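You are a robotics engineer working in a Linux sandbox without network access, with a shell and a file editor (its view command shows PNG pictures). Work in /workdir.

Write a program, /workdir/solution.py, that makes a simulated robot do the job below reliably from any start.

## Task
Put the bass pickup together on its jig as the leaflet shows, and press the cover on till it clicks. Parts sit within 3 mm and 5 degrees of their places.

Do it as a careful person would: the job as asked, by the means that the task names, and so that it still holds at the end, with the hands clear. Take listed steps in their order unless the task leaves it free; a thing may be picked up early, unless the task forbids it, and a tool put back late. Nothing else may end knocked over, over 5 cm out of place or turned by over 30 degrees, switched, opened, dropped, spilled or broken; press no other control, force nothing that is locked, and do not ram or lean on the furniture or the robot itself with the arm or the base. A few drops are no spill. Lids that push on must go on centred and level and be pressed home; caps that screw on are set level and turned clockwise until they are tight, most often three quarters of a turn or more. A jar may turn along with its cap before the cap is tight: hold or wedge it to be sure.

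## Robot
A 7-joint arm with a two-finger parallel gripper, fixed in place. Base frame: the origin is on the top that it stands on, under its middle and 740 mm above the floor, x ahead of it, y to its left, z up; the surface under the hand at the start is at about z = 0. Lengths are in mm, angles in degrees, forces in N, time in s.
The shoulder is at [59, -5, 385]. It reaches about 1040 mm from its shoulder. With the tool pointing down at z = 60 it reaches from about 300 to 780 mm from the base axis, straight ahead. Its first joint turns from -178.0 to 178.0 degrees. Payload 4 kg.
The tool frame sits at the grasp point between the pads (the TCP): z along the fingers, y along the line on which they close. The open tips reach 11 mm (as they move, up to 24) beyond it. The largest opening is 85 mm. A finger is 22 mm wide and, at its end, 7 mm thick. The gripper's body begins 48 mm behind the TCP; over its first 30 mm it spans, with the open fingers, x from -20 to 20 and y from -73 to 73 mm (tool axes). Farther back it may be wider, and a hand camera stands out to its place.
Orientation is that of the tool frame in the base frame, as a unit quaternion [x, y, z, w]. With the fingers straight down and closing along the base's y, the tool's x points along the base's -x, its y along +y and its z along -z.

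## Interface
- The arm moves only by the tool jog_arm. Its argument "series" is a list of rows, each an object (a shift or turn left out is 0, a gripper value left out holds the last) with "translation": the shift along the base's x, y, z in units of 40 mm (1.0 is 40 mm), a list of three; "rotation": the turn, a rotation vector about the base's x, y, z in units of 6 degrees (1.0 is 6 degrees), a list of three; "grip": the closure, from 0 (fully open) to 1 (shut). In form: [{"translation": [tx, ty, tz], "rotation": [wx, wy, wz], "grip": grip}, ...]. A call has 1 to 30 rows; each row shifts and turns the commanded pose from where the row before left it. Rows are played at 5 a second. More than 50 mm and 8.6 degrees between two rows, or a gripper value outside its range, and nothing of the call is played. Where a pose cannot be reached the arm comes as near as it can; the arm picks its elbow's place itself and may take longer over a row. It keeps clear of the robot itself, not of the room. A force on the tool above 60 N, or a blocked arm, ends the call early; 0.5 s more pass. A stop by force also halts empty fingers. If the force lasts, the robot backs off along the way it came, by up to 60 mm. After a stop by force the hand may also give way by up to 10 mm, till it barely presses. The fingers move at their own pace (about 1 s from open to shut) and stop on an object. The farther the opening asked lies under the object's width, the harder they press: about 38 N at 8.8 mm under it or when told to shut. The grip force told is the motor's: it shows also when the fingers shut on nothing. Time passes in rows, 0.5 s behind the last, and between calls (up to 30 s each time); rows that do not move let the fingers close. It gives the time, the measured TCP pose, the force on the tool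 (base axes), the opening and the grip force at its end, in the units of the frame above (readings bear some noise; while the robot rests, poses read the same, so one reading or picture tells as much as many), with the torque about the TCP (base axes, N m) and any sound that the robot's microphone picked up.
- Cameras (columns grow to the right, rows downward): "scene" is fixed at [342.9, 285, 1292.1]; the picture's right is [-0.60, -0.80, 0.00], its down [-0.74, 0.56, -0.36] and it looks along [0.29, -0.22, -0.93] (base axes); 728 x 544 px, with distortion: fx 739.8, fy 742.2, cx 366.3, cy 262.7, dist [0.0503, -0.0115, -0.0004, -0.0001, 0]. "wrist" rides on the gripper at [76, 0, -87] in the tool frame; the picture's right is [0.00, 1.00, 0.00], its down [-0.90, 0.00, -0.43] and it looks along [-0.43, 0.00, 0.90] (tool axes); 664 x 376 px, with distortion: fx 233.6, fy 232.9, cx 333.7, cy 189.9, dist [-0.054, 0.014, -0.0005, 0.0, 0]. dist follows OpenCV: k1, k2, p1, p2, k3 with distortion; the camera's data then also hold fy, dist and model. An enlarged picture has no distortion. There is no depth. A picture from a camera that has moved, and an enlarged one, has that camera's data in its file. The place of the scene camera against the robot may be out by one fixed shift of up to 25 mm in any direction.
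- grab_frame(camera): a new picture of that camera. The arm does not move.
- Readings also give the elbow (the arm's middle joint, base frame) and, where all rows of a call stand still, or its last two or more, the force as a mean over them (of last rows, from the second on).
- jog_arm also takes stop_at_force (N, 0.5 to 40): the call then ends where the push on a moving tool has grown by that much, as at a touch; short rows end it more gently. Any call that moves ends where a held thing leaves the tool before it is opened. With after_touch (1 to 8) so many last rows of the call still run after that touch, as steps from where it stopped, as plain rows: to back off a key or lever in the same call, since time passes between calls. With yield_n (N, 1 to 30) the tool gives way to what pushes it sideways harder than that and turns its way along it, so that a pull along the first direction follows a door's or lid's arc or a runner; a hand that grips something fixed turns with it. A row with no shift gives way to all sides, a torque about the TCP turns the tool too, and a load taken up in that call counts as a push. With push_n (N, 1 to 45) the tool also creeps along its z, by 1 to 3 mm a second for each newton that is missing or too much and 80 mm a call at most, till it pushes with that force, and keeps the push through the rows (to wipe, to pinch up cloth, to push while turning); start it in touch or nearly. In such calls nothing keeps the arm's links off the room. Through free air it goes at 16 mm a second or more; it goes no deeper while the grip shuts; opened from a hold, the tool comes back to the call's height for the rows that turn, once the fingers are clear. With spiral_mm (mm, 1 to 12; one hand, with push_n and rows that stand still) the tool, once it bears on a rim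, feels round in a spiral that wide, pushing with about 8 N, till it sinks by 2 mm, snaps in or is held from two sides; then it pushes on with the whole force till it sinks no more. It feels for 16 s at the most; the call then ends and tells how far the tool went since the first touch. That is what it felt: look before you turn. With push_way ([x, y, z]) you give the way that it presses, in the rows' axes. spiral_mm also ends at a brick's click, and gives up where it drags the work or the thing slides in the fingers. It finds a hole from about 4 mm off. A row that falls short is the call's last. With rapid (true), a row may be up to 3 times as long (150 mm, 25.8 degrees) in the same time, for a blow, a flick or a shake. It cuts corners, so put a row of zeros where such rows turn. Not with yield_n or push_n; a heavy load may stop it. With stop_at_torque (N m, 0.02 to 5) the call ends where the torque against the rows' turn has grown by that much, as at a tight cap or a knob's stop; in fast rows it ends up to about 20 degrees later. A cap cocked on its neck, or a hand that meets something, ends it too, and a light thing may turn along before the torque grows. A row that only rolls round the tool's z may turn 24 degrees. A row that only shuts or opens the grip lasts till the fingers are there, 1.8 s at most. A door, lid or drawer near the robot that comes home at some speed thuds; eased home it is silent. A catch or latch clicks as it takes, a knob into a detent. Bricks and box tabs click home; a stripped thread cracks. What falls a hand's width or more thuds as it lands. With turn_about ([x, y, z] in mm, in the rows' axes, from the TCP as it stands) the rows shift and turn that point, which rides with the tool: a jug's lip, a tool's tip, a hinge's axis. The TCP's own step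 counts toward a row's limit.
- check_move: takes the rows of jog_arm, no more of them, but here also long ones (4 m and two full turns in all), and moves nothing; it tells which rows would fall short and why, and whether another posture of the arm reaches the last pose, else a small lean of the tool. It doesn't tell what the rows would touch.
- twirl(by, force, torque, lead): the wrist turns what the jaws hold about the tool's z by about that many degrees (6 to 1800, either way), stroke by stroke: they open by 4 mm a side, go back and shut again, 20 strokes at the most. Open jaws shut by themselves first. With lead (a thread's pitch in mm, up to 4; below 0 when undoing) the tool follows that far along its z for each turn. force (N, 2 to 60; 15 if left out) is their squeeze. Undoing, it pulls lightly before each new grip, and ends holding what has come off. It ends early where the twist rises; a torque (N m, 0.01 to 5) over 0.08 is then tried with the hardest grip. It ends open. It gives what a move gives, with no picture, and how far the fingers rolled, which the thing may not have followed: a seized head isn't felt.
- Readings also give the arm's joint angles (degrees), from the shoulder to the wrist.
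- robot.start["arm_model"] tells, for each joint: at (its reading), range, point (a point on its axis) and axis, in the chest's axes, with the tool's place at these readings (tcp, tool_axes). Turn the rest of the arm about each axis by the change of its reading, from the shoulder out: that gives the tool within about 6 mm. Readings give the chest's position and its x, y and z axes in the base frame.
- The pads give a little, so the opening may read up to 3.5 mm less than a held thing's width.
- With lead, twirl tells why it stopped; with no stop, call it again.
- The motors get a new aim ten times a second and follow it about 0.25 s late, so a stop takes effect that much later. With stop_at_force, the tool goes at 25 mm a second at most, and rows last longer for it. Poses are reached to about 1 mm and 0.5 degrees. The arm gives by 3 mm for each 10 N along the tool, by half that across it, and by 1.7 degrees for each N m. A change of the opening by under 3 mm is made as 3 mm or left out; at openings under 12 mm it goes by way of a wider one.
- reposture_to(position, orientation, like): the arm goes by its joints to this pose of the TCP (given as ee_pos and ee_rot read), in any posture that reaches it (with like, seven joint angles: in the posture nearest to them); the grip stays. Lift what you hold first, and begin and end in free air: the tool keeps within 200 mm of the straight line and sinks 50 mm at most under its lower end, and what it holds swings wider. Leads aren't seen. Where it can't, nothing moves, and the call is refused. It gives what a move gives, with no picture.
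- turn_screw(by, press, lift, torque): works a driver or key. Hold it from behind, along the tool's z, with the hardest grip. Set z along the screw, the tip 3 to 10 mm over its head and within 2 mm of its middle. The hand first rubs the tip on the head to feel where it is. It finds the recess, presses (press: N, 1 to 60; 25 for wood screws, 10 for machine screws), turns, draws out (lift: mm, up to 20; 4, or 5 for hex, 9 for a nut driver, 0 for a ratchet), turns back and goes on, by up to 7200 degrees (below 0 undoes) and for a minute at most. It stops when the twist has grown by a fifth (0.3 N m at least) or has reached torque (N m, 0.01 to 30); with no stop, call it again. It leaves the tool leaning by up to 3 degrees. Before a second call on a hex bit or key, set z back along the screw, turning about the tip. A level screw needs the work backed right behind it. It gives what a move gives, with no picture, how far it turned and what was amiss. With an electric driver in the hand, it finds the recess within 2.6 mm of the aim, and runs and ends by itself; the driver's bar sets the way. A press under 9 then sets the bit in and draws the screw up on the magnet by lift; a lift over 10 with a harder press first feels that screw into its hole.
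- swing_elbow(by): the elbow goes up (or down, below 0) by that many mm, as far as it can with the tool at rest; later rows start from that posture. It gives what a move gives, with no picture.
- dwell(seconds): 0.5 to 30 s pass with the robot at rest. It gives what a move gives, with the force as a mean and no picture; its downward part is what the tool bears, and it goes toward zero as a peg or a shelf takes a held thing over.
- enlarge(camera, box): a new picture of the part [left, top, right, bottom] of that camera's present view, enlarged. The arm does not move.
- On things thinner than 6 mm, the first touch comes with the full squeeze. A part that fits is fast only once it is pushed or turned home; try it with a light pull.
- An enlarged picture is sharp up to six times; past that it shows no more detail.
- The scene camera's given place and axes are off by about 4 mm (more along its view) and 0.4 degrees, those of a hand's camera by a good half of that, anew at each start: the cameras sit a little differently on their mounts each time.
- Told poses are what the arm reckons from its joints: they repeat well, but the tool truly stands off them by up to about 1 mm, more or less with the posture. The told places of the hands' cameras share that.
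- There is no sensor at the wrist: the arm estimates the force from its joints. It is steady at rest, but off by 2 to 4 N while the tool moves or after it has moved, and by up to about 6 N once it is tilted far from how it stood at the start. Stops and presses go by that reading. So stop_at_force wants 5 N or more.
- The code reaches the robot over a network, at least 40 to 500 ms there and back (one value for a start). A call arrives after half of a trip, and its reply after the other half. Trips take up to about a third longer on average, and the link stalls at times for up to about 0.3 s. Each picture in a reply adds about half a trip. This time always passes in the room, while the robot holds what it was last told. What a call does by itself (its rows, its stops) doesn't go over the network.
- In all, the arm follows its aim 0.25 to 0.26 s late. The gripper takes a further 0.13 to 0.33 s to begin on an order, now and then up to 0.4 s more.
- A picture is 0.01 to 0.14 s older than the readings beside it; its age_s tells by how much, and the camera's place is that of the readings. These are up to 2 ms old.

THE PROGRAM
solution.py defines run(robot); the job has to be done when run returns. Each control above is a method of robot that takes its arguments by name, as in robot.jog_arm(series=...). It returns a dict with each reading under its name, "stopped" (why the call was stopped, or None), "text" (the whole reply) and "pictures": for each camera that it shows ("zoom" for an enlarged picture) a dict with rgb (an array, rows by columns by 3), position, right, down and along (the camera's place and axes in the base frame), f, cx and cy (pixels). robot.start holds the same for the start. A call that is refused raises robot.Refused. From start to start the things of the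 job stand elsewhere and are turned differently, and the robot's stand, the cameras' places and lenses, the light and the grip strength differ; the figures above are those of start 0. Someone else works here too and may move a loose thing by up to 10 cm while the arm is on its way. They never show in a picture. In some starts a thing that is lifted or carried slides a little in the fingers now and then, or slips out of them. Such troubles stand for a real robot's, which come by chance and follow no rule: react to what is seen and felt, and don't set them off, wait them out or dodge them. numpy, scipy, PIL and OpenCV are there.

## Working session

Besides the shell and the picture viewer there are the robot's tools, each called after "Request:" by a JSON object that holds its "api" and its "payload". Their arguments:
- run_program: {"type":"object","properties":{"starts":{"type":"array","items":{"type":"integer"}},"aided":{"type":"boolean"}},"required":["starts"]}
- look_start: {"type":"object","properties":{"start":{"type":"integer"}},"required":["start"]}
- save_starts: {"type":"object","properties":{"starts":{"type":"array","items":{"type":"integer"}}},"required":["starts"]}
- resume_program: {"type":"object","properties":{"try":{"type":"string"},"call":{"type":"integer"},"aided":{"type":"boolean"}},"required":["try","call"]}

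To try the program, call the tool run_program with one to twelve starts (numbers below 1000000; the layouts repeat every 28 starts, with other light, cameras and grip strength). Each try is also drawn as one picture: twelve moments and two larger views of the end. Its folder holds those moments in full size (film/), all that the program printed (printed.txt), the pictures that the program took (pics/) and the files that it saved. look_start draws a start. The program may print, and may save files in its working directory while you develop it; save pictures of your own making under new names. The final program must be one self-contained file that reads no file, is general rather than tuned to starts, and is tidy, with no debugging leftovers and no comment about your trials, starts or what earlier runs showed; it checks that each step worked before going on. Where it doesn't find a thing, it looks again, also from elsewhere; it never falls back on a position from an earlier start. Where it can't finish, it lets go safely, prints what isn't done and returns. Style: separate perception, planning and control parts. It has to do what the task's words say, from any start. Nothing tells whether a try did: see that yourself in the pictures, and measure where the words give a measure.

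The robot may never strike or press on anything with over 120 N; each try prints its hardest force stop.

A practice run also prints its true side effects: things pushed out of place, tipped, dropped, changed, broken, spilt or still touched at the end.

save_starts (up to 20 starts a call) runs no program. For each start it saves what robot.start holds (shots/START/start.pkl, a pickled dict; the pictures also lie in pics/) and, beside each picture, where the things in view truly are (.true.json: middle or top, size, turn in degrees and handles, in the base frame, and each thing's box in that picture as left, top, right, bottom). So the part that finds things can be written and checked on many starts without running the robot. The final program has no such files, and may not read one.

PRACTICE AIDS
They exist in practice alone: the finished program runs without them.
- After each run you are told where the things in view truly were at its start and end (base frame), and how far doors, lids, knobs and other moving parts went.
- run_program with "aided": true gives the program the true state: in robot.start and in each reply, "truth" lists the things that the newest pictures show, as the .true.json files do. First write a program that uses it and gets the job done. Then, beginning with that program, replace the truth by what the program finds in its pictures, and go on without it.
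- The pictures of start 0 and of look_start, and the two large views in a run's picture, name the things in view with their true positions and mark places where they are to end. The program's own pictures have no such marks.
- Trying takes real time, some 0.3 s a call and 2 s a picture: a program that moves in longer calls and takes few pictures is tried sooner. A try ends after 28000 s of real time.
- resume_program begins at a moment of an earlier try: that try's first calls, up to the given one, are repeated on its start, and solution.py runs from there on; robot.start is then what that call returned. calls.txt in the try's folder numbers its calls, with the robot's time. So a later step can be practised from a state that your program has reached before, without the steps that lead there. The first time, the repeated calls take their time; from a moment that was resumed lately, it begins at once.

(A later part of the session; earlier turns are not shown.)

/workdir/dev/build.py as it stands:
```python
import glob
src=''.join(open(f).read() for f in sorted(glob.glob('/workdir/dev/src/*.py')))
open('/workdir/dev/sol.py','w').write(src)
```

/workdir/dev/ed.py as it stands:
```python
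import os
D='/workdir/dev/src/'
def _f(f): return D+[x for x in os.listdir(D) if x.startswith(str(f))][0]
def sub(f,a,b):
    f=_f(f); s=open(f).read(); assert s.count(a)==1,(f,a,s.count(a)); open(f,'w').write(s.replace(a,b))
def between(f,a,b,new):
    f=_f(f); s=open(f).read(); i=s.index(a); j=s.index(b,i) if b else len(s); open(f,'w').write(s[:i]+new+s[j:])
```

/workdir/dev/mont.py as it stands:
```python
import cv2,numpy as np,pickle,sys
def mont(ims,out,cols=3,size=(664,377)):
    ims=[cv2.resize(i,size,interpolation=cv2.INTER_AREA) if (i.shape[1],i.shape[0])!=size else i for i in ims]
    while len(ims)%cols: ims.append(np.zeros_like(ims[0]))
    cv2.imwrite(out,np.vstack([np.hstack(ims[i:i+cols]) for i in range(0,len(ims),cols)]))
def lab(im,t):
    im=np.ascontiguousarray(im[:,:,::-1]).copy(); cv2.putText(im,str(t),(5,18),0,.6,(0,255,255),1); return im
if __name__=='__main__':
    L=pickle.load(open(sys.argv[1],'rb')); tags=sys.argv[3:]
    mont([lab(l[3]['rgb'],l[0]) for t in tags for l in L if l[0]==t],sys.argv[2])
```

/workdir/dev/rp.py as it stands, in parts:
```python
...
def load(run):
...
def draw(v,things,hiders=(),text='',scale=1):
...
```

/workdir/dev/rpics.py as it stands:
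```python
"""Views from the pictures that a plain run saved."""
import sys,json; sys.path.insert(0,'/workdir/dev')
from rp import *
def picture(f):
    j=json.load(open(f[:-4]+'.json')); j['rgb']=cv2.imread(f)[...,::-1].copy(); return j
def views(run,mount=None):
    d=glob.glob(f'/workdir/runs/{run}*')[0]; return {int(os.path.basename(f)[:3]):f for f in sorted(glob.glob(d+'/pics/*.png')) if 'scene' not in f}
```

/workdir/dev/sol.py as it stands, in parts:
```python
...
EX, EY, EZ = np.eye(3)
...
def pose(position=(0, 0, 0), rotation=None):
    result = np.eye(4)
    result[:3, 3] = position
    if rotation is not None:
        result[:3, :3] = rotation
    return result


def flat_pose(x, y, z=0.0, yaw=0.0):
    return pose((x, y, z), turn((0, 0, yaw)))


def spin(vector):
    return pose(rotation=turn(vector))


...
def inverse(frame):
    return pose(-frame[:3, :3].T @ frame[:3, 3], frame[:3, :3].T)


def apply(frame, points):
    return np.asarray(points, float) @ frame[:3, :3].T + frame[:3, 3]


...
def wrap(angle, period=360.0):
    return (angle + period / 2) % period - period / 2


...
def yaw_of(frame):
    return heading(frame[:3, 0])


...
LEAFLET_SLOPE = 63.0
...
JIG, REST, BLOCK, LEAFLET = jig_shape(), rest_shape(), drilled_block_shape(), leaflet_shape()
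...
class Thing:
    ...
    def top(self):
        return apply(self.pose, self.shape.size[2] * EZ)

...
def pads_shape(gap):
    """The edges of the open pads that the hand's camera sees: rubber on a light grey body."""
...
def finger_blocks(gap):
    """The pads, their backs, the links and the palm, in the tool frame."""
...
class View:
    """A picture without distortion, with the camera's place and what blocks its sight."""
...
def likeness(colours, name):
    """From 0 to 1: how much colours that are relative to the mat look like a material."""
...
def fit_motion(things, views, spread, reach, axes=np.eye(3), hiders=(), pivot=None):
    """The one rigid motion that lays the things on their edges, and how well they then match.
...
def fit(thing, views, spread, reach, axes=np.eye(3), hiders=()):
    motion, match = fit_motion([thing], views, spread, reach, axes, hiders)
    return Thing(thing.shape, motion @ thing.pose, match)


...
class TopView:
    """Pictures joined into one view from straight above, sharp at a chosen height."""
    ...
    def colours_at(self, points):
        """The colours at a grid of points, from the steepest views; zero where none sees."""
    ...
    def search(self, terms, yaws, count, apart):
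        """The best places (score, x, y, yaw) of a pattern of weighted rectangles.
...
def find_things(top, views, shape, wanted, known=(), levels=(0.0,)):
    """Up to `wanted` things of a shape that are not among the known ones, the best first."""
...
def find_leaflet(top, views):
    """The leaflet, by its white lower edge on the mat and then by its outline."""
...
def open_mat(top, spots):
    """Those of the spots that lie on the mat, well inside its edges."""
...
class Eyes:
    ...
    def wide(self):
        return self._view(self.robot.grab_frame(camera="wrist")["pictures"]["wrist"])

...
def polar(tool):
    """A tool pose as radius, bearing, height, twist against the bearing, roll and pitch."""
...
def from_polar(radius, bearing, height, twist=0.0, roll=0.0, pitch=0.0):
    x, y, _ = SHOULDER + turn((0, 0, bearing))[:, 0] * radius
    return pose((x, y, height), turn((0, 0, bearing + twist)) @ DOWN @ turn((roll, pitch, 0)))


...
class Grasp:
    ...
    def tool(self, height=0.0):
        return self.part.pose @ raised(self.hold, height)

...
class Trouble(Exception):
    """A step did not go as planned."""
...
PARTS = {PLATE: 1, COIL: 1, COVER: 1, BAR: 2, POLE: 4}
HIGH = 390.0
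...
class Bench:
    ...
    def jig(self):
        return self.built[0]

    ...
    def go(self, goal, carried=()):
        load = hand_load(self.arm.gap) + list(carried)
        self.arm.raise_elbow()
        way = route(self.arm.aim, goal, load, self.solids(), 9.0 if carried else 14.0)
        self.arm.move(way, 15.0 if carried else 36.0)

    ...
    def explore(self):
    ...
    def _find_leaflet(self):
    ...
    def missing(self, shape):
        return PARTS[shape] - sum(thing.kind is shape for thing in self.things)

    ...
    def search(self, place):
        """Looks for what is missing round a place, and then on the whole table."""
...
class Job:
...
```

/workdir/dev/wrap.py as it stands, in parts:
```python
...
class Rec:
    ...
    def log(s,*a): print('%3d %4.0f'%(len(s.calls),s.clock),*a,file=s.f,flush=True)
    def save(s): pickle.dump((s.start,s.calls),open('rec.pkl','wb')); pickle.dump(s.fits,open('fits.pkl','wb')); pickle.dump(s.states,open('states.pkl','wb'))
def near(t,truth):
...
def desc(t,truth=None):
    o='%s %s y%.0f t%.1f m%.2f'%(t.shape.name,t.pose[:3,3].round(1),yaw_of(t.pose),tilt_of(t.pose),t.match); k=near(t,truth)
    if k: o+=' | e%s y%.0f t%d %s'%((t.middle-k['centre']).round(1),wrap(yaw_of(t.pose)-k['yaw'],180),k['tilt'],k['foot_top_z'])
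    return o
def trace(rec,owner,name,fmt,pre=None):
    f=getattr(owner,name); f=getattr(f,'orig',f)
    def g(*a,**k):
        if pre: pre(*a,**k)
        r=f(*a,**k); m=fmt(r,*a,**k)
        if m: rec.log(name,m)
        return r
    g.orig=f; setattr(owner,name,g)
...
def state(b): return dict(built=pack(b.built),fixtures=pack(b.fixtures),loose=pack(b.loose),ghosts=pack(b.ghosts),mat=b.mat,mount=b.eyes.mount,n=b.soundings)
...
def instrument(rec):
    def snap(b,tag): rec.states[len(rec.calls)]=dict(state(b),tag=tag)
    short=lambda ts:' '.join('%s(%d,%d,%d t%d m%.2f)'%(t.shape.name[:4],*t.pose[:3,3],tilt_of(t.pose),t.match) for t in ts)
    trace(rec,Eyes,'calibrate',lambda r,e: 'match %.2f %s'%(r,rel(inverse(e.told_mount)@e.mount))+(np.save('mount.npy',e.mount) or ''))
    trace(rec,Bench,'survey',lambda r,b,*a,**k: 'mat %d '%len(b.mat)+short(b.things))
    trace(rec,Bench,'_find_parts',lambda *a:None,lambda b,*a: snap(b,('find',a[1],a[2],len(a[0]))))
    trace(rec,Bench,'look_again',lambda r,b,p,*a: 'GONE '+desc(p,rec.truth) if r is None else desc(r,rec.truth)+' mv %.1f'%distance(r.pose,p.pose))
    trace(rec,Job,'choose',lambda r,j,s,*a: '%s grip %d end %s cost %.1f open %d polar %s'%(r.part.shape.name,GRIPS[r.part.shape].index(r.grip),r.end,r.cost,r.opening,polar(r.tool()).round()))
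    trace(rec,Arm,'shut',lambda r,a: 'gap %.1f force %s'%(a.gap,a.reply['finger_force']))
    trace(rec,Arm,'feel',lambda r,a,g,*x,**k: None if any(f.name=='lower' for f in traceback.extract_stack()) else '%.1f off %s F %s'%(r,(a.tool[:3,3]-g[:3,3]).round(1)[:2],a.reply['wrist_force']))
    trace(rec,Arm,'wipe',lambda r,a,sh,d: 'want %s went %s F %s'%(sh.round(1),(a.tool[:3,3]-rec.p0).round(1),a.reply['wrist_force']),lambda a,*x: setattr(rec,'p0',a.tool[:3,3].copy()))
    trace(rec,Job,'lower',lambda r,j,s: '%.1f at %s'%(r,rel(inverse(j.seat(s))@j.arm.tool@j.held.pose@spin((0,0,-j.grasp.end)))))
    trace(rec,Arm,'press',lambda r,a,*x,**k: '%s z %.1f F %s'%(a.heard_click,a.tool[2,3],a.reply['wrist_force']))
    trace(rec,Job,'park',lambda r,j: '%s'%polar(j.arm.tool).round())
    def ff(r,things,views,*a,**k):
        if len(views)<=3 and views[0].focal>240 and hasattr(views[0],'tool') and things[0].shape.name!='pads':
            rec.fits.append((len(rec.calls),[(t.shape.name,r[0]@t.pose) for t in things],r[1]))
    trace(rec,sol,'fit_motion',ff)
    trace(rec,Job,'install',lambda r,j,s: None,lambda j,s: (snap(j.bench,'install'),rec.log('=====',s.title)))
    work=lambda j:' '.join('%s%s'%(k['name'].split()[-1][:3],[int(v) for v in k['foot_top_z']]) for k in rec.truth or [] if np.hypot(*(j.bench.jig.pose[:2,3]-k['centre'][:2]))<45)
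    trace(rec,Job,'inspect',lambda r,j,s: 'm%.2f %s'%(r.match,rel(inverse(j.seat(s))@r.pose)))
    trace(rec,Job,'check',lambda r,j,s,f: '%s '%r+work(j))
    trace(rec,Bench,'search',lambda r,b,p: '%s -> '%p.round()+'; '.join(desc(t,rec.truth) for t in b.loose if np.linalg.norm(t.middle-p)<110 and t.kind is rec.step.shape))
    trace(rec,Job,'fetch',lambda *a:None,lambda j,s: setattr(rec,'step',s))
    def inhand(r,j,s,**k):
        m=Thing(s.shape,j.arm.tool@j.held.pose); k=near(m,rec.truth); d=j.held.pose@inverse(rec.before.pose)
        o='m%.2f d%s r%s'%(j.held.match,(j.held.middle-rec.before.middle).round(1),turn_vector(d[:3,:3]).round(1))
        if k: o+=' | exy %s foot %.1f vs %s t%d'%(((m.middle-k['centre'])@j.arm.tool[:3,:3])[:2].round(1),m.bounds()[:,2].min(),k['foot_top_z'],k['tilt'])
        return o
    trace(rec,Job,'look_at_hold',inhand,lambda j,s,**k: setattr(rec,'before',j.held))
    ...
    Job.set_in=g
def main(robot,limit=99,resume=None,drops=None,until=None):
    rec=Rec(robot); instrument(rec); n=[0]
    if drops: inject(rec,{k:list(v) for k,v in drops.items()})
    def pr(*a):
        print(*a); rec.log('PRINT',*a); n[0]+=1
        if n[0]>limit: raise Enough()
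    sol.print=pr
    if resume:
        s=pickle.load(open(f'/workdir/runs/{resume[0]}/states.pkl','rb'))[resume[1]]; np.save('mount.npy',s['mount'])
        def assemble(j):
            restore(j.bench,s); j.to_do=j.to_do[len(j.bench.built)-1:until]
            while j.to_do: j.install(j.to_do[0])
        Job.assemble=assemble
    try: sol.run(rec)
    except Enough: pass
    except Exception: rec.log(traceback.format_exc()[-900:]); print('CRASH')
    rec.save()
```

View /workdir/v/a.png

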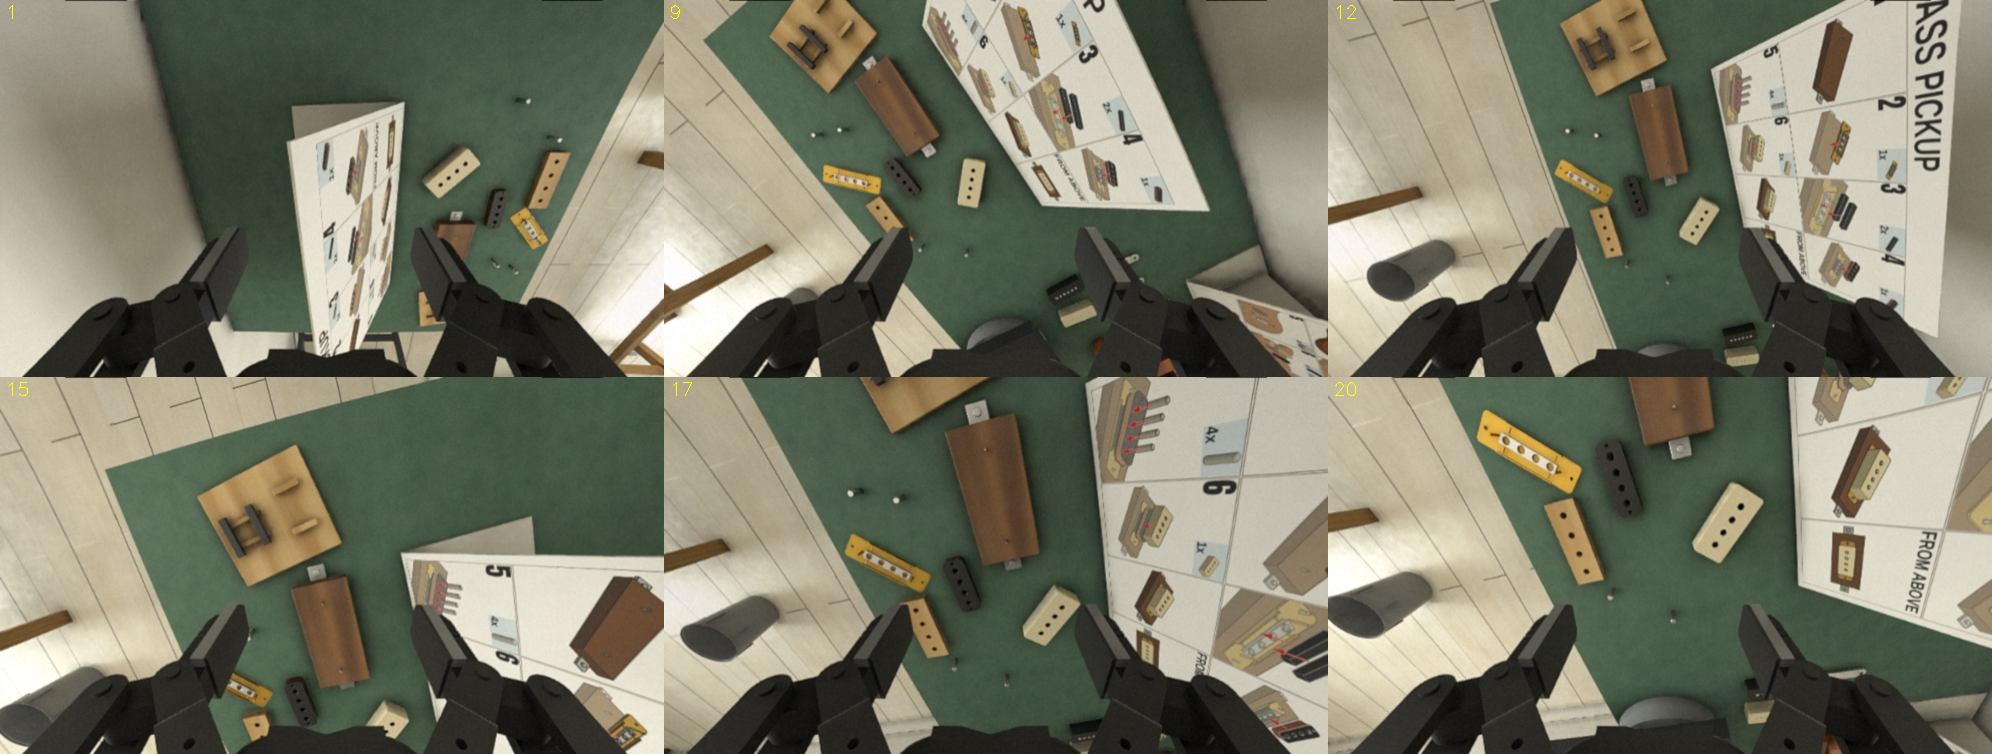

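```bash
cd /workdir; cat >> dev/rpics.py <<'EOF'
class Replay:
    """Eyes for saved pictures; the tool's pose follows from the told mount."""
    def __init__(s,run):
        s.F=views(run); d=os.path.dirname(s.F[1]); 
        s.mount=s.told=pose((76,0,-87),Rotation.from_matrix(np.array([[0,1,0],[-.9,0,-.43],[-.43,0,.9]]).T).as_matrix())
    def view(s,i,gap=85.2):
        v=View(picture(s.F[i])); v.tool=v.pose@inverse(s.told); v.pose=v.tool@s.mount; v.hiders=[(v.tool,b) for b in finger_blocks(gap)]; return v
    def calibrate(s,i):
        v=s.view(i); v.pose,v.hiders=s.told,[]; pads=pads_shape(85.2); fits=[]
        for shift in itertools.product((0,-3.5,3.5),repeat=3):
            m,q=fit_motion([Thing(pads,pose(shift))],[v],(9,9,9,2,2,2),2.5,pivot=v.eye+shift); fits.append((q,m@pose(shift)))
            if q>.9: break
        q,m=max(fits,key=lambda e:e[0]); s.mount=inverse(m)@s.told; return q
EOF
python3 - <<'EOF'
import sys; sys.path.insert(0,'/workdir/dev')
from rpics import *
R=Replay('033_start8'); print(R.calibrate(6))
v=R.view(9); J=find_things(TopView([v],v.eye,560,cell=3.0),[v],JIG,1); print([desc(t) for t in J])
v=R.view(12); top=TopView([v],J[0].middle,520,cell=3.0)
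colours=top.colours(0.0); paper,mat=likeness(colours,'paper'),likeness(colours,'mat')
terms=[(paper,1.0,(-205,205),(1,15)),(mat,1.0,(-205,205),(-15,-3)),(mat,0.35,(-245,-220),(0,30)),(mat,0.35,(220,245),(0,30))]
for score,x,y,yaw in top.search(terms,range(0,360,3),4,60):
    t=fit(Thing(LEAFLET,flat_pose(x,y,1.0,yaw)@spin((63,0,0))),[v],(15,15,1,.3,.3,4),12.0); print('%.2f'%score,x,y,yaw,desc(t))
L=find_leaflet(top,[v]); print([desc(t) for t in L])
mont([draw(v,L),np.dstack([paper*255,mat*255,0*mat]).astype(np.uint8)],'/workdir/v/a.png',cols=2)
EOF
```

```text
0.9932432432432433
['jig [ 644.9 -139.8   -0.1] y0 t0.0 m0.64']
1.99 590.9386344364976 -268.7580817548777 183.0 leaflet [ 593.8 -269.6    1. ] y-178 t63.0 m0.68
1.95 707.9386344364976 106.24191824512226 0.0 leaflet [711.5 107.7   1.1] y-0 t63.0 m0.82
1.89 371.93863443649764 -79.75808175487774 138.0 leaflet [373.5 -82.    1. ] y137 t63.0 m0.22
1.84 572.9386344364976 -199.75808175487774 156.0 leaflet [ 571.5 -199.3    1. ] y156 t63.0 m0.19
['leaflet [711.5 107.7   1.1] y-0 t63.0 m0.82']
```

View /workdir/v/a.png

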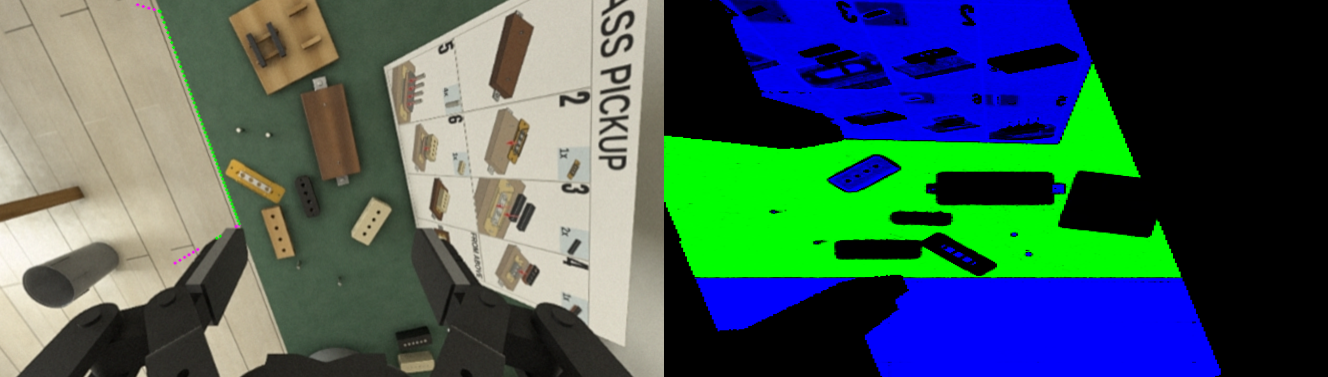

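```bash
cd /workdir; cat > /tmp/e.py <<'EOF'
import sys; sys.path.insert(0,'/workdir/dev')
from ed import sub, between
between(35,'def find_leaflet(','def open_mat(','''def sheet_scores(top, frames):
    """For many poses of the leaflet: how well its lower edge and both sides part paper from mat."""
    lower = np.outer(np.linspace(-200, 200, 16), EX)
    side = np.outer(np.linspace(8, 130, 16), EY)
    bands = np.array([[edge + 9 * inward, edge - 11 * inward] for edge, inward in
                      ((lower, EY), (side - 210 * EX, EX), (side + 210 * EX, -EX))])
    colours = top.colours_at(np.array([apply(frame, bands.reshape(-1, 3)) for frame in frames]))
    colours = colours.reshape(-1, *bands.shape)
    parted = likeness(colours[:, :, 0], "paper") * likeness(colours[:, :, 1], "mat")
    return parted.mean(2).prod(1) ** (1 / 3)


def find_leaflet(top, views):
    """The leaflet: a white edge on the mat that has the sheet's two sides, as a table's has not."""
    colours = top.colours(0.0)
    terms = [(likeness(colours, "paper"), 1.0, (-170, 170), (1, 15)),
             (likeness(colours, "mat"), 1.0, (-170, 170), (-15, -3))]
    frames = [flat_pose(x, y, 1.0, yaw) @ flat_pose(slide, 0, 0, skew) @ spin(LEAFLET_SLOPE * EX)
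              for _, x, y, yaw in top.search(terms, range(0, 360, 3), 16, 90)
              for slide in range(-120, 121, 6) for skew in (-1.5, 1.5)]
    scores = sheet_scores(top, frames)
    leaflet = fit(Thing(LEAFLET, frames[scores.argmax()]), views, (15, 15, 1, 0.3, 0.3, 4), 12.0)
    return [leaflet] if sheet_scores(top, [leaflet.pose])[0] > 0.6 else []


''')
between(70,'    def _find_leaflet(self):','    def _measure_jig','''    def _find_leaflet(self):
        radius, bearing = polar(self.jig.pose)[:2]
        views = []
        for shift, swing in ((-40, 0), (-180, 0), (-100, 15), (60, 0), (-100, -15)):
            self.go(from_polar(np.clip(radius + shift, 300, 620), bearing + swing, HIGH, pitch=10))
            views.append(self.eyes.wide())
            if len(views) > 1:
                self.fixtures = find_leaflet(TopView(views, self.jig.middle, 450, cell=3.0), views)
            if self.fixtures:
                return
        raise Trouble("the leaflet was not found, so the arm can't keep clear of it")

''')
EOF
python3 /tmp/e.py; python3 dev/build.py; python3 - <<'EOF'
import sys; sys.path.insert(0,'/workdir/dev')
from rpics import *
R=Replay('033_start8'); print(R.calibrate(6))
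for ids in ((12,),(9,),(9,12)):
    vs=[R.view(i) for i in ids]; t0=time.time(); top=TopView(vs,(645,-140),450,cell=3.0); L=find_leaflet(top,vs); print(ids,[(desc(t),apply(t.pose,(0,148.5,0)).round(),sheet_scores(top,[t.pose])) for t in L],time.time()-t0)
EOF
python3 - <<'EOF'
import re
s=open('/workdir/dev/wrap.py').read()
s=s.replace("def main(robot,limit=99,resume=None,drops=None,until=None):","def main(robot,limit=99,resume=None,drops=None,until=None,explore_only=False):")
s=s.replace("    try: sol.run(rec)\n","""    if explore_only:
        def assemble(j):
            j.bench.explore(); rec.states[len(rec.calls)]=dict(state(j.bench),tag='install')
            for t in j.bench.things: rec.log('THING',desc(t,rec.alltruth()))
            print('missing',[s.name for s in PARTS if j.bench.missing(s)],'ghosts',len(j.bench.ghosts))
        Job.assemble=assemble
    try: sol.run(rec)
""")
s=s.replace("    def save(s):","    def alltruth(s): return [t for c in s.calls if isinstance(c[2],dict) for t in c[2].get('truth',[])]+(s.start.get('truth') or [])\n    def save(s):")
s=s.replace("    trace(rec,Bench,'survey'","    trace(rec,sol,'find_leaflet',lambda r,top,v: '%d views '%len(v)+' '.join('%s y%.1f m%.2f s%.2f'%(apply(t.pose,(0,148.5,0)).round(),yaw_of(t.pose),t.match,sheet_scores(top,[t.pose])[0]) for t in r)+' | '+str([(k['centre'],k['yaw']) for k in rec.alltruth() if k['name']=='leaflet'][-1:]))\n    trace(rec,Bench,'survey'")
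open('/workdir/dev/wrap.py','w').write(s)
EOF
cat > solution.py <<'EOF'
import sys; sys.path.insert(0,'/workdir/dev')
import wrap
def run(robot): wrap.main(robot, limit=9, explore_only=True)
EOF
```

```text
0.9932432432432433
(12,) [] 1.026409387588501
(9,) [('leaflet [ 531.6 -271.1    1.1] y-177 t63.0 m0.91', array([ 535., -339.,  133.]), array([0.6], dtype=float32))] 0.9655375480651855
(9, 12) [('leaflet [ 531.2 -271.5    1.8] y-178 t63.0 m0.95', array([ 534., -339.,  134.]), array([0.96], dtype=float32))] 1.008352279663086
```

Request:
{"api": "run_program", "payload": {"starts": [36,31,32,35,37,38,39,40], "aided": true}}

```text
start 36: the program ran to its end; ended at 161 s after 64 calls; force stops 0; side effects: none; picture: runs/034_start36/film.png
truly, at the start (base frame, mm): pickup base plate middle [587.0, 41.0, 9.0], turned -135.0 degrees; ferrite bar middle [825.0, -82.0, 18.0], turned -168.0 degrees; ferrite bar middle [817.0, -43.0, 18.0], turned -168.0 degrees; pole piece middle [379.0, 1.0, 13.0], turned 58.0 degrees; pole piece middle [315.0, -80.0, 13.0], turned 74.0 degrees; pole piece middle [673.0, -20.0, 13.0], turned 90.0 degrees; pole piece middle [694.0, 32.0, 13.0], turned 58.0 degrees; wound coil middle [531.0, -59.0, 7.0], turned 4.0 degrees; pickup cover middle [446.0, -179.0, 12.0], turned -42.0 degrees; drilled block middle [465.0, 25.0, 7.0], turned 180.0 degrees
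truly, at the end (base frame, mm): pickup base plate middle [587.0, 41.0, 9.0], turned -135.0 degrees; ferrite bar middle [825.0, -82.0, 18.0], turned -168.0 degrees; ferrite bar middle [817.0, -43.0, 18.0], turned -168.0 degrees; pole piece middle [379.0, 1.0, 13.0], turned 58.0 degrees; pole piece middle [315.0, -80.0, 13.0], turned 74.0 degrees; pole piece middle [673.0, -20.0, 13.0], turned 90.0 degrees; pole piece middle [694.0, 32.0, 13.0], turned 58.0 degrees; wound coil middle [531.0, -59.0, 7.0], turned 4.0 degrees; pickup cover middle [446.0, -179.0, 12.0], turned -42.0 degrees; parts rest middle [828.0, -97.0, 8.0], turned -168.0 degrees; leaflet middle [536.0, -368.0, 133.0], turned -177.0 degrees; drilled block middle [465.0, 25.0, 7.0], turned 180.0 degrees
missing [] ghosts 10

start 31: the program ran to its end; ended at 104 s after 36 calls; force stops 0; side effects: none; picture: runs/034_start31/film.png
truly, at the start (base frame, mm): pickup base plate middle [606.0, 88.0, 13.0], turned -33.0 degrees; ferrite bar middle [723.0, 44.0, 18.0], turned 163.0 degrees; ferrite bar middle [735.0, 82.0, 18.0], turned 163.0 degrees; pole piece middle [563.0, -28.0, 13.0], turned -55.0 degrees; pole piece middle [327.0, 51.0, 13.0], turned -37.0 degrees; pole piece middle [449.0, 4.0, 13.0], turned -109.0 degrees; pole piece middle [592.0, -156.0, 13.0], turned 165.0 degrees; wound coil middle [559.0, 70.0, 7.0], turned -28.0 degrees; pickup cover middle [388.0, -156.0, 12.0], turned 52.0 degrees; drilled block middle [415.0, 75.0, 7.0], turned 180.0 degrees; parts rest middle [719.0, 29.0, 8.0], turned 163.0 degrees; leaflet middle [559.0, -335.0, 133.0], turned -177.0 degrees
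truly, at the end (base frame, mm): pickup base plate middle [606.0, 88.0, 13.0], turned -33.0 degrees; ferrite bar middle [723.0, 44.0, 18.0], turned 163.0 degrees; ferrite bar middle [735.0, 82.0, 18.0], turned 163.0 degrees; pole piece middle [563.0, -28.0, 13.0], turned -55.0 degrees; pole piece middle [327.0, 51.0, 13.0], turned -37.0 degrees; pole piece middle [449.0, 4.0, 13.0], turned -109.0 degrees; pole piece middle [592.0, -156.0, 13.0], turned 165.0 degrees; wound coil middle [559.0, 70.0, 7.0], turned -28.0 degrees; pickup cover middle [388.0, -156.0, 12.0], turned 52.0 degrees; parts rest middle [719.0, 29.0, 8.0], turned 163.0 degrees; leaflet middle [559.0, -335.0, 133.0], turned -177.0 degrees; drilled block middle [415.0, 75.0, 7.0], turned 180.0 degrees
missing [] ghosts 0

start 32: the program ran to its end; ended at 6 s after 7 calls; force stops 0; side effects: none; picture: runs/034_start32/film.png
truly, at the start (base frame, mm): pickup base plate middle [411.0, 466.0, 9.0], turned -49.0 degrees; ferrite bar middle [584.0, 615.0, 18.0], turned -134.0 degrees; ferrite bar middle [555.0, 643.0, 18.0], turned -134.0 degrees; pole piece middle [505.0, 531.0, 13.0], turned -147.0 degrees; pole piece middle [323.0, 118.0, 13.0], turned 125.0 degrees; pole piece middle [227.0, 290.0, 13.0], turned -138.0 degrees; pole piece middle [319.0, 179.0, 13.0], turned 142.0 degrees; wound coil middle [354.0, 255.0, 7.0], turned 10.0 degrees; pickup cover middle [460.0, 197.0, 12.0], turned 9.0 degrees; drilled block middle [311.0, 346.0, 7.0], turned -135.0 degrees
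truly, at the end (base frame, mm): pickup base plate middle [411.0, 466.0, 9.0], turned -49.0 degrees; ferrite bar middle [584.0, 615.0, 18.0], turned -134.0 degrees; ferrite bar middle [555.0, 643.0, 18.0], turned -134.0 degrees; pole piece middle [505.0, 531.0, 13.0], turned -147.0 degrees; pole piece middle [323.0, 118.0, 13.0], turned 125.0 degrees; pole piece middle [227.0, 290.0, 13.0], turned -138.0 degrees; pole piece middle [319.0, 179.0, 13.0], turned 142.0 degrees; wound coil middle [354.0, 255.0, 7.0], turned 10.0 degrees; pickup cover middle [460.0, 197.0, 12.0], turned 9.0 degrees
Stopped: it found no way there; nothing moved. Not done: base plate on the jig, ferrite bar 1, ferrite bar 2, coil on its posts, pole piece 1, pole piece 2, pole piece 3, pole piece 4, cover pressed on.

start 35: the program ran to its end; ended at 130 s after 44 calls; force stops 0; side effects: none; picture: runs/034_start35/film.png
truly, at the start (base frame, mm): pickup base plate middle [490.0, -440.0, 9.0], turned 63.0 degrees; ferrite bar middle [556.0, -567.0, 18.0], turned 139.0 degrees; ferrite bar middle [582.0, -536.0, 18.0], turned 139.0 degrees; pole piece middle [411.0, -545.0, 13.0], turned -130.0 degrees; pole piece middle [251.0, -176.0, 13.0], turned -57.0 degrees; pole piece middle [135.0, -394.0, 13.0], turned -175.0 degrees; pole piece middle [166.0, -452.0, 13.0], turned -29.0 degrees; wound coil middle [393.0, -386.0, 7.0], turned -161.0 degrees; pickup cover middle [96.0, -229.0, 12.0], turned 159.0 degrees; leaflet middle [128.0, -615.0, 133.0], turned 132.0 degrees; black pickup middle [-120.0, -198.0, 13.0], turned 137.0 degrees; stop tailpiece middle [-226.0, -290.0, 8.0], turned 131.0 degrees; drilled block middle [311.0, -276.0, 7.0], turned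 135.0 degrees; cream pickup middle [-173.0, -138.0, 13.0], turned 130.0 degrees; bridge middle [-276.0, -233.0, 7.0], turned 138.0 degrees
truly, at the end (base frame, mm): pickup base plate middle [490.0, -440.0, 9.0], turned 63.0 degrees; ferrite bar middle [556.0, -567.0, 18.0], turned 139.0 degrees; ferrite bar middle [582.0, -536.0, 18.0], turned 139.0 degrees; pole piece middle [411.0, -545.0, 13.0], turned -130.0 degrees; pole piece middle [251.0, -176.0, 13.0], turned -57.0 degrees; pole piece middle [135.0, -394.0, 13.0], turned -175.0 degrees; pole piece middle [166.0, -452.0, 13.0], turned -29.0 degrees; wound coil middle [393.0, -386.0, 7.0], turned -161.0 degrees; pickup cover middle [96.0, -229.0, 12.0], turned 159.0 degrees; leaflet middle [128.0, -615.0, 133.0], turned 132.0 degrees; parts rest middle [546.0, -578.0, 8.0], turned 139.0 degrees; drilled block middle [311.0, -276.0, 7.0], turned 135.0 degrees
missing [] ghosts 0

start 37: the program ran to its end; ended at 108 s after 41 calls; force stops 0; side effects: none; picture: runs/034_start37/film.png
truly, at the start (base frame, mm): pickup base plate middle [692.0, -46.0, 9.0], turned 161.0 degrees; ferrite bar middle [848.0, -27.0, 18.0], turned 175.0 degrees; ferrite bar middle [851.0, 13.0, 18.0], turned 175.0 degrees; pole piece middle [321.0, -23.0, 13.0], turned -169.0 degrees; pole piece middle [654.0, 41.0, 13.0], turned 33.0 degrees; pole piece middle [360.0, 64.0, 13.0], turned 97.0 degrees; pole piece middle [559.0, 18.0, 13.0], turned -138.0 degrees; wound coil middle [531.0, -45.0, 7.0], turned -159.0 degrees; pickup cover middle [287.0, -128.0, 12.0], turned -60.0 degrees; drilled block middle [465.0, 25.0, 7.0], turned 180.0 degrees; leaflet middle [683.0, -354.0, 133.0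], turned -170.0 degrees; parts rest middle [847.0, -42.0, 8.0], turned 175.0 degrees
truly, at the end (base frame, mm): pickup base plate middle [692.0, -46.0, 9.0], turned 161.0 degrees; ferrite bar middle [848.0, -27.0, 18.0], turned 175.0 degrees; ferrite bar middle [851.0, 13.0, 18.0], turned 175.0 degrees; pole piece middle [321.0, -23.0, 13.0], turned -169.0 degrees; pole piece middle [654.0, 41.0, 13.0], turned 33.0 degrees; pole piece middle [360.0, 64.0, 13.0], turned 97.0 degrees; pole piece middle [559.0, 18.0, 13.0], turned -138.0 degrees; wound coil middle [531.0, -45.0, 7.0], turned -159.0 degrees; pickup cover middle [287.0, -128.0, 12.0], turned -60.0 degrees; leaflet middle [683.0, -354.0, 133.0], turned -170.0 degrees; parts rest middle [847.0, -42.0, 8.0], turned 175.0 degrees; drilled block middle [465.0, 25.0, 7.0], turned 180.0 degrees
missing [] ghosts 0

start 38: the program ran to its end; ended at 45 s after 21 calls; force stops 0; side effects: none; picture: runs/034_start38/film.png
truly, at the start (base frame, mm): pickup base plate middle [433.0, 513.0, 9.0], turned 70.0 degrees; ferrite bar middle [625.0, 577.0, 18.0], turned -133.0 degrees; ferrite bar middle [596.0, 604.0, 18.0], turned -133.0 degrees; pole piece middle [371.0, 418.0, 13.0], turned 17.0 degrees; pole piece middle [478.0, 214.0, 13.0], turned 139.0 degrees; pole piece middle [352.0, 253.0, 13.0], turned -153.0 degrees; pole piece middle [380.0, 321.0, 13.0], turned 116.0 degrees; wound coil middle [460.0, 394.0, 7.0], turned 7.0 degrees; pickup cover middle [380.0, 144.0, 12.0], turned 130.0 degrees; drilled block middle [311.0, 346.0, 7.0], turned -135.0 degrees
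truly, at the end (base frame, mm): pickup base plate middle [433.0, 513.0, 9.0], turned 70.0 degrees; ferrite bar middle [625.0, 577.0, 18.0], turned -133.0 degrees; ferrite bar middle [596.0, 604.0, 18.0], turned -133.0 degrees; pole piece middle [371.0, 418.0, 13.0], turned 17.0 degrees; pole piece middle [478.0, 214.0, 13.0], turned 139.0 degrees; pole piece middle [352.0, 253.0, 13.0], turned -153.0 degrees; pole piece middle [380.0, 321.0, 13.0], turned 116.0 degrees; wound coil middle [460.0, 394.0, 7.0], turned 7.0 degrees; pickup cover middle [380.0, 144.0, 12.0], turned 130.0 degrees; leaflet middle [755.0, 236.0, 133.0], turned -144.0 degrees
Stopped: the leaflet was not found, so the arm can't keep clear of it. Not done: base plate on the jig, ferrite bar 1, ferrite bar 2, coil on its posts, pole piece 1, pole piece 2, pole piece 3, pole piece 4, cover pressed on.

start 39: the program ran to its end; ended at 47 s after 21 calls; force stops 0; side effects: none; picture: runs/034_start39/film.png
truly, at the start (base frame, mm): pickup base plate middle [747.0, -8.0, 9.0], turned -126.0 degrees; ferrite bar middle [832.0, -47.0, 18.0], turned 145.0 degrees; ferrite bar middle [856.0, -14.0, 18.0], turned 145.0 degrees; pole piece middle [431.0, -246.0, 13.0], turned 84.0 degrees; pole piece middle [643.0, 23.0, 13.0], turned -142.0 degrees; pole piece middle [635.0, -38.0, 13.0], turned 95.0 degrees; pole piece middle [403.0, -63.0, 13.0], turned 177.0 degrees; wound coil middle [310.0, 2.0, 7.0], turned -49.0 degrees; pickup cover middle [436.0, -159.0, 12.0], turned -27.0 degrees; leaflet middle [678.0, -377.0, 133.0], turned 174.0 degrees; drilled block middle [465.0, 25.0, 7.0], turned 180.0 degrees
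truly, at the end (base frame, mm): pickup base plate middle [747.0, -8.0, 9.0], turned -126.0 degrees; ferrite bar middle [832.0, -47.0, 18.0], turned 145.0 degrees; ferrite bar middle [856.0, -14.0, 18.0], turned 145.0 degrees; pole piece middle [431.0, -246.0, 13.0], turned 84.0 degrees; pole piece middle [643.0, 23.0, 13.0], turned -142.0 degrees; pole piece middle [635.0, -38.0, 13.0], turned 95.0 degrees; pole piece middle [403.0, -63.0, 13.0], turned 177.0 degrees; wound coil middle [310.0, 2.0, 7.0], turned -49.0 degrees; pickup cover middle [436.0, -159.0, 12.0], turned -27.0 degrees; leaflet middle [678.0, -377.0, 133.0], turned 174.0 degrees
Stopped: the leaflet was not found, so the arm can't keep clear of it. Not done: base plate on the jig, ferrite bar 1, ferrite bar 2, coil on its posts, pole piece 1, pole piece 2, pole piece 3, pole piece 4, cover pressed on.

start 40: the program ran to its end; ended at 103 s after 38 calls; force stops 0; side effects: none; picture: runs/034_start40/film.png
truly, at the start (base frame, mm): pickup base plate middle [629.0, -27.0, 9.0], turned -123.0 degrees; ferrite bar middle [794.0, 4.0, 18.0], turned -176.0 degrees; ferrite bar middle [791.0, 44.0, 18.0], turned -176.0 degrees; pole piece middle [514.0, -83.0, 13.0], turned -130.0 degrees; pole piece middle [547.0, 50.0, 13.0], turned -106.0 degrees; pole piece middle [451.0, -103.0, 13.0], turned 62.0 degrees; pole piece middle [547.0, -19.0, 13.0], turned -152.0 degrees; wound coil middle [386.0, -122.0, 7.0], turned 125.0 degrees; pickup cover middle [468.0, -209.0, 12.0], turned 179.0 degrees; drilled block middle [415.0, 25.0, 7.0], turned 180.0 degrees
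truly, at the end (base frame, mm): pickup base plate middle [629.0, -27.0, 9.0], turned -123.0 degrees; ferrite bar middle [794.0, 4.0, 18.0], turned -176.0 degrees; ferrite bar middle [791.0, 44.0, 18.0], turned -176.0 degrees; pole piece middle [514.0, -83.0, 13.0], turned -130.0 degrees; pole piece middle [547.0, 50.0, 13.0], turned -106.0 degrees; pole piece middle [451.0, -103.0, 13.0], turned 62.0 degrees; pole piece middle [547.0, -19.0, 13.0], turned -152.0 degrees; wound coil middle [386.0, -122.0, 7.0], turned 125.0 degrees; pickup cover middle [468.0, -209.0, 12.0], turned 179.0 degrees; leaflet middle [648.0, -384.0, 133.0], turned -172.0 degrees; parts rest middle [795.0, -11.0, 8.0], turned -176.0 degrees; drilled block middle [415.0, 25.0, 7.0], turned 180.0 degrees
missing [] ghosts 0
```

```bash
cd /workdir; for s in 36 31 35 37 38 39 40; do echo == $s; grep -E "calibrate|find_leaflet" runs/034_start$s/log.txt | cut -c1-170; done; python3 - <<'EOF'
import sys; sys.path.insert(0,'/workdir/dev')
from rp import *
st,calls=pickle.load(open('/workdir/runs/034_start32/rec.pkl','rb'))
print({k:st[k] for k in('ee_pos','ee_rot','joint angles','elbow')})
for n,k,r in calls[:3]: print(n,str(k)[:300],(r['text'][:400] if isinstance(r,dict) else r))
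print([(j['range']) for j in st['arm_model']['joints']] if isinstance(st['arm_model'],dict) and 'joints' in st['arm_model'] else str(st['arm_model'])[:900])
for s in range(14):
    d=pickle.load(open(f'/workdir/shots/{s}/start.pkl','rb')); t=pose(d['ee_pos'],Rotation.from_quat(d['ee_rot']).as_matrix()); print(s,polar(t).round(),d['joint angles'])
ims=[]
for run in ('034_start38','034_start39'):
    V,T,calls=load(run); ids=[i for i in V if V[i].kind=='grab_frame'][1:]; ims+=[lab(np.clip(V[i].rgb,0,255).astype(np.uint8),str(i)) for i in ids[:3]]
mont(ims,'/workdir/v/a.png',cols=3)
EOF
```

```text
== 36
  5   12 calibrate match 1.00 [-1.06 -0.18 -2.72] r[-0.1 -0.1  0.1]
 11   25 find_leaflet 2 views [ 535. -339.  133.] y-177.5 m0.97 s0.96 | [([536.0, -368.0, 133.0], -177.0)]
== 31
  5   14 calibrate match 0.98 [0.09 1.06 0.97] r[ 0.1 -0.2  0.1]
 11   25 find_leaflet 2 views [ 559. -308.  133.] y-176.9 m0.95 s0.73 | [([559.0, -335.0, 133.0], -177.0)]
== 35
  5   13 calibrate match 0.99 [0.42 1.35 0.8 ] r[ 0.  -0.2 -0.1]
 11   23 find_leaflet 2 views [ 149. -597.  133.] y131.9 m0.97 s0.82 | [([128.0, -615.0, 133.0], 132.0)]
== 37
  5   13 calibrate match 0.99 [-1.5  -3.39 -1.92] r[ 0.1 -0.2 -0.1]
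 11   22 find_leaflet 2 views  | [([683.0, -354.0, 133.0], -170.0)]
 13   28 find_leaflet 3 views  | [([683.0, -354.0, 133.0], -170.0)]
 15   33 find_leaflet 4 views [ 680. -326.  134.] y-170.1 m0.93 s0.82 | [([683.0, -354.0, 133.0], -170.0)]
== 38
  5   13 calibrate match 0.99 [-3.27  0.03 -0.24] r[-0.1  0.   0.2]
 11   22 find_leaflet 2 views  | [([755.0, 236.0, 133.0], -144.0)]
 13   28 find_leaflet 3 views  | [([755.0, 236.0, 133.0], -144.0)]
 15   33 find_leaflet 4 views  | [([755.0, 236.0, 133.0], -144.0)]
 17   39 find_leaflet 5 views  | [([755.0, 236.0, 133.0], -144.0)]
== 39
  5   12 calibrate match 0.99 [-0.96  0.33  0.21] r[ 0.2 -0.  -0. ]
 11   23 find_leaflet 2 views  | [([678.0, -377.0, 133.0], 174.0)]
 13   28 find_leaflet 3 views  | [([678.0, -377.0, 133.0], 174.0)]
 15   34 find_leaflet 4 views  | [([678.0, -377.0, 133.0], 174.0)]
 17   40 find_leaflet 5 views  | [([678.0, -377.0, 133.0], 174.0)]
== 40
  5   12 calibrate match 1.00 [ 0.94 -3.01 -3.45] r[ 0.1 -0.  -0. ]
 11   24 find_leaflet 2 views  | [([648.0, -384.0, 133.0], -172.0)]
 13   29 find_leaflet 3 views  | [([648.0, -384.0, 133.0], -172.0)]
 15   35 find_leaflet 4 views [ 645. -357.  134.] y-172.0 m0.95 s0.79 | [([648.0, -384.0, 133.0], -172.0)]
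{'ee_pos': [89.5, 451.0, 283.8], 'ee_rot': [0.0, 1.0, 0.0, 0.0], 'joint angles': [80.2, 26.8, -8.6, 95.9, 4.6, 57.7, 89.7], 'elbow': [98.0, 185.0, 761.1]}
grab_frame {'camera': 'wrist'} taken
jog_arm {'series': [{'translation': [0.0, 0.0, 0.885], 'rotation': [0.0, 0.0, 0.0], 'grip': 0.0}, {'translation': [0.0, 0.0, 0.885], 'rotation': [0.0, 0.0, 0.0], 'grip': 0.0}, {'translation': [0.0, 0.0, 0.885], 'rotation': [0.0, 0.0, 0.0], 'grip': 0.0}, {'translation': [0.0, 0.0, 0.0], 'rotation': [0.0, 0.0 clock: 1.6
ee_pos: [89.5, 451.0, 390.2]
ee_rot: [0.0, 1.0, 0.001, 0.0]
wrist_force: [0.8, -1.1, -1.2]
wrist_torque: [0.12, -0.04, -0.06]
finger_gap: 85.0
finger_force: 0.1
joint angles: [78.9, 21.0, -10.5, 83.8, 3.9, 75.4, 90.4]
elbow: [93.9, 145.9, 778.0]
joints allow a turn about the tool's z of: [10.0, -140.0]
chest position: [0.1, -0.1, 384.7]
chest axes: [[1.0, 0.0, 0.0], [0.0, 1.0, 0.0], [0.
reposture_to {'position': [89.37182327748042, 449.0404168862269, 390.0], 'like': [np.float64(86.25760282731794), 15, 0, 95, 0, 70, np.float64(0.0)], 'orientation': [0.7298187166668175, 0.6836407249446156, 0.0, 0.0]} ('it found no way there; nothing moved',)
{'at': [80.18, 26.77, -8.58, 95.86, 4.56, 57.68, 89.69], 'range': [[-175.0, 175.0], [-126.0, 126.0], [-175.0, 175.0], [2.0, 145.0], [-175.0, 175.0], [-117.0, 117.0], [-175.0, 175.0]], 'point': [[60.0, 0.0, -128.3], [65.3, -0.9, 0.0], [87.7, 91.4, 187.9], [97.6, 185.0, 376.1], [90.3, 361.4, 265.2], [89.7, 451.0, 208.6], [89.5, 451.0, 41.1]], 'axis': [[0.0, 0.0, 1.0], [-0.9853, 0.1706, 0.0], [-0.0768, -0.4439, -0.8928], [-0.997, 0.0375, 0.0672], [0.0042, -0.8453, 0.5343], [-1.0, -0.005, 0.0], [0.0, -0.0004, 1.0]], 'slides': [False, False, False, False, False, False, False], 'tcp': [89.5, 451.1, -100.9], 'tool_axes': [[-1.0, 0.0003, 0.0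], [0.0003, 1.0, 0.0004], [0.0, 0.0004, -1.0]]}
0 [ 489.  -28.  354. -152.    0.    0.] [-8.9, 28.4, 30.3, 81.8, -14.5, 73.7, -139.7]
1 [509.  26. 294. 155.   0.   0.] [6.6, 36.6, -32.9, 82.4, 20.6, 67.0, 138.0]
2 [ 490.  -30.  320. -150.    0.    0.] [-14.3, 29.7, 25.2, 85.4, -13.1, 67.9, -138.5]
3 [ 494.  -36.  354. -144.   -0.    0.] [-25.4, 27.7, 17.2, 80.6, -8.3, 73.0, -136.9]
4 [432.  67. 335. 113.   0.   0.] [61.9, 21.0, -7.0, 94.3, 2.7, 64.9, 110.4]
5 [ 383.  -51.  291. -129.    0.   -0.] [-49.3, 17.8, 2.9, 108.4, -1.1, 53.8, -127.3]
6 [484.   4. 317. 176.   0.  -0.] [-28.0, 39.4, -56.2, 85.2, 33.4, 73.2, 148.2]
7 [ 433.  -73.  293. -107.   -0.   -0.] [-71.9, 23.4, 1.6, 99.0, -0.7, 57.7, -106.2]
8 [ 505.  -53.  339. -127.    0.    0.] [-45.2, 29.6, 12.7, 79.9, -6.5, 71.1, -121.6]
9 [478.  26. 252. 154.  -0.  -0.] [6.3, 35.4, -30.2, 92.6, 20.3, 57.3, 137.1]
10 [517.  67. 296. 113.   0.   0.] [62.3, 33.7, -7.3, 81.1, 4.4, 65.5, 109.8]
11 [405.  41. 329. 139.   0.   0.] [29.9, 18.4, -14.3, 100.0, 5.1, 62.2, 134.1]
12 [ 469.  -52.  316. -128.    0.    0.] [-49.6, 26.1, 3.7, 89.6, -1.8, 64.2, -126.3]
13 [ 488.  -24.  280. -156.    0.   -0.] [-2.3, 33.5, 34.8, 90.1, -20.7, 62.9, -137.8]
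```

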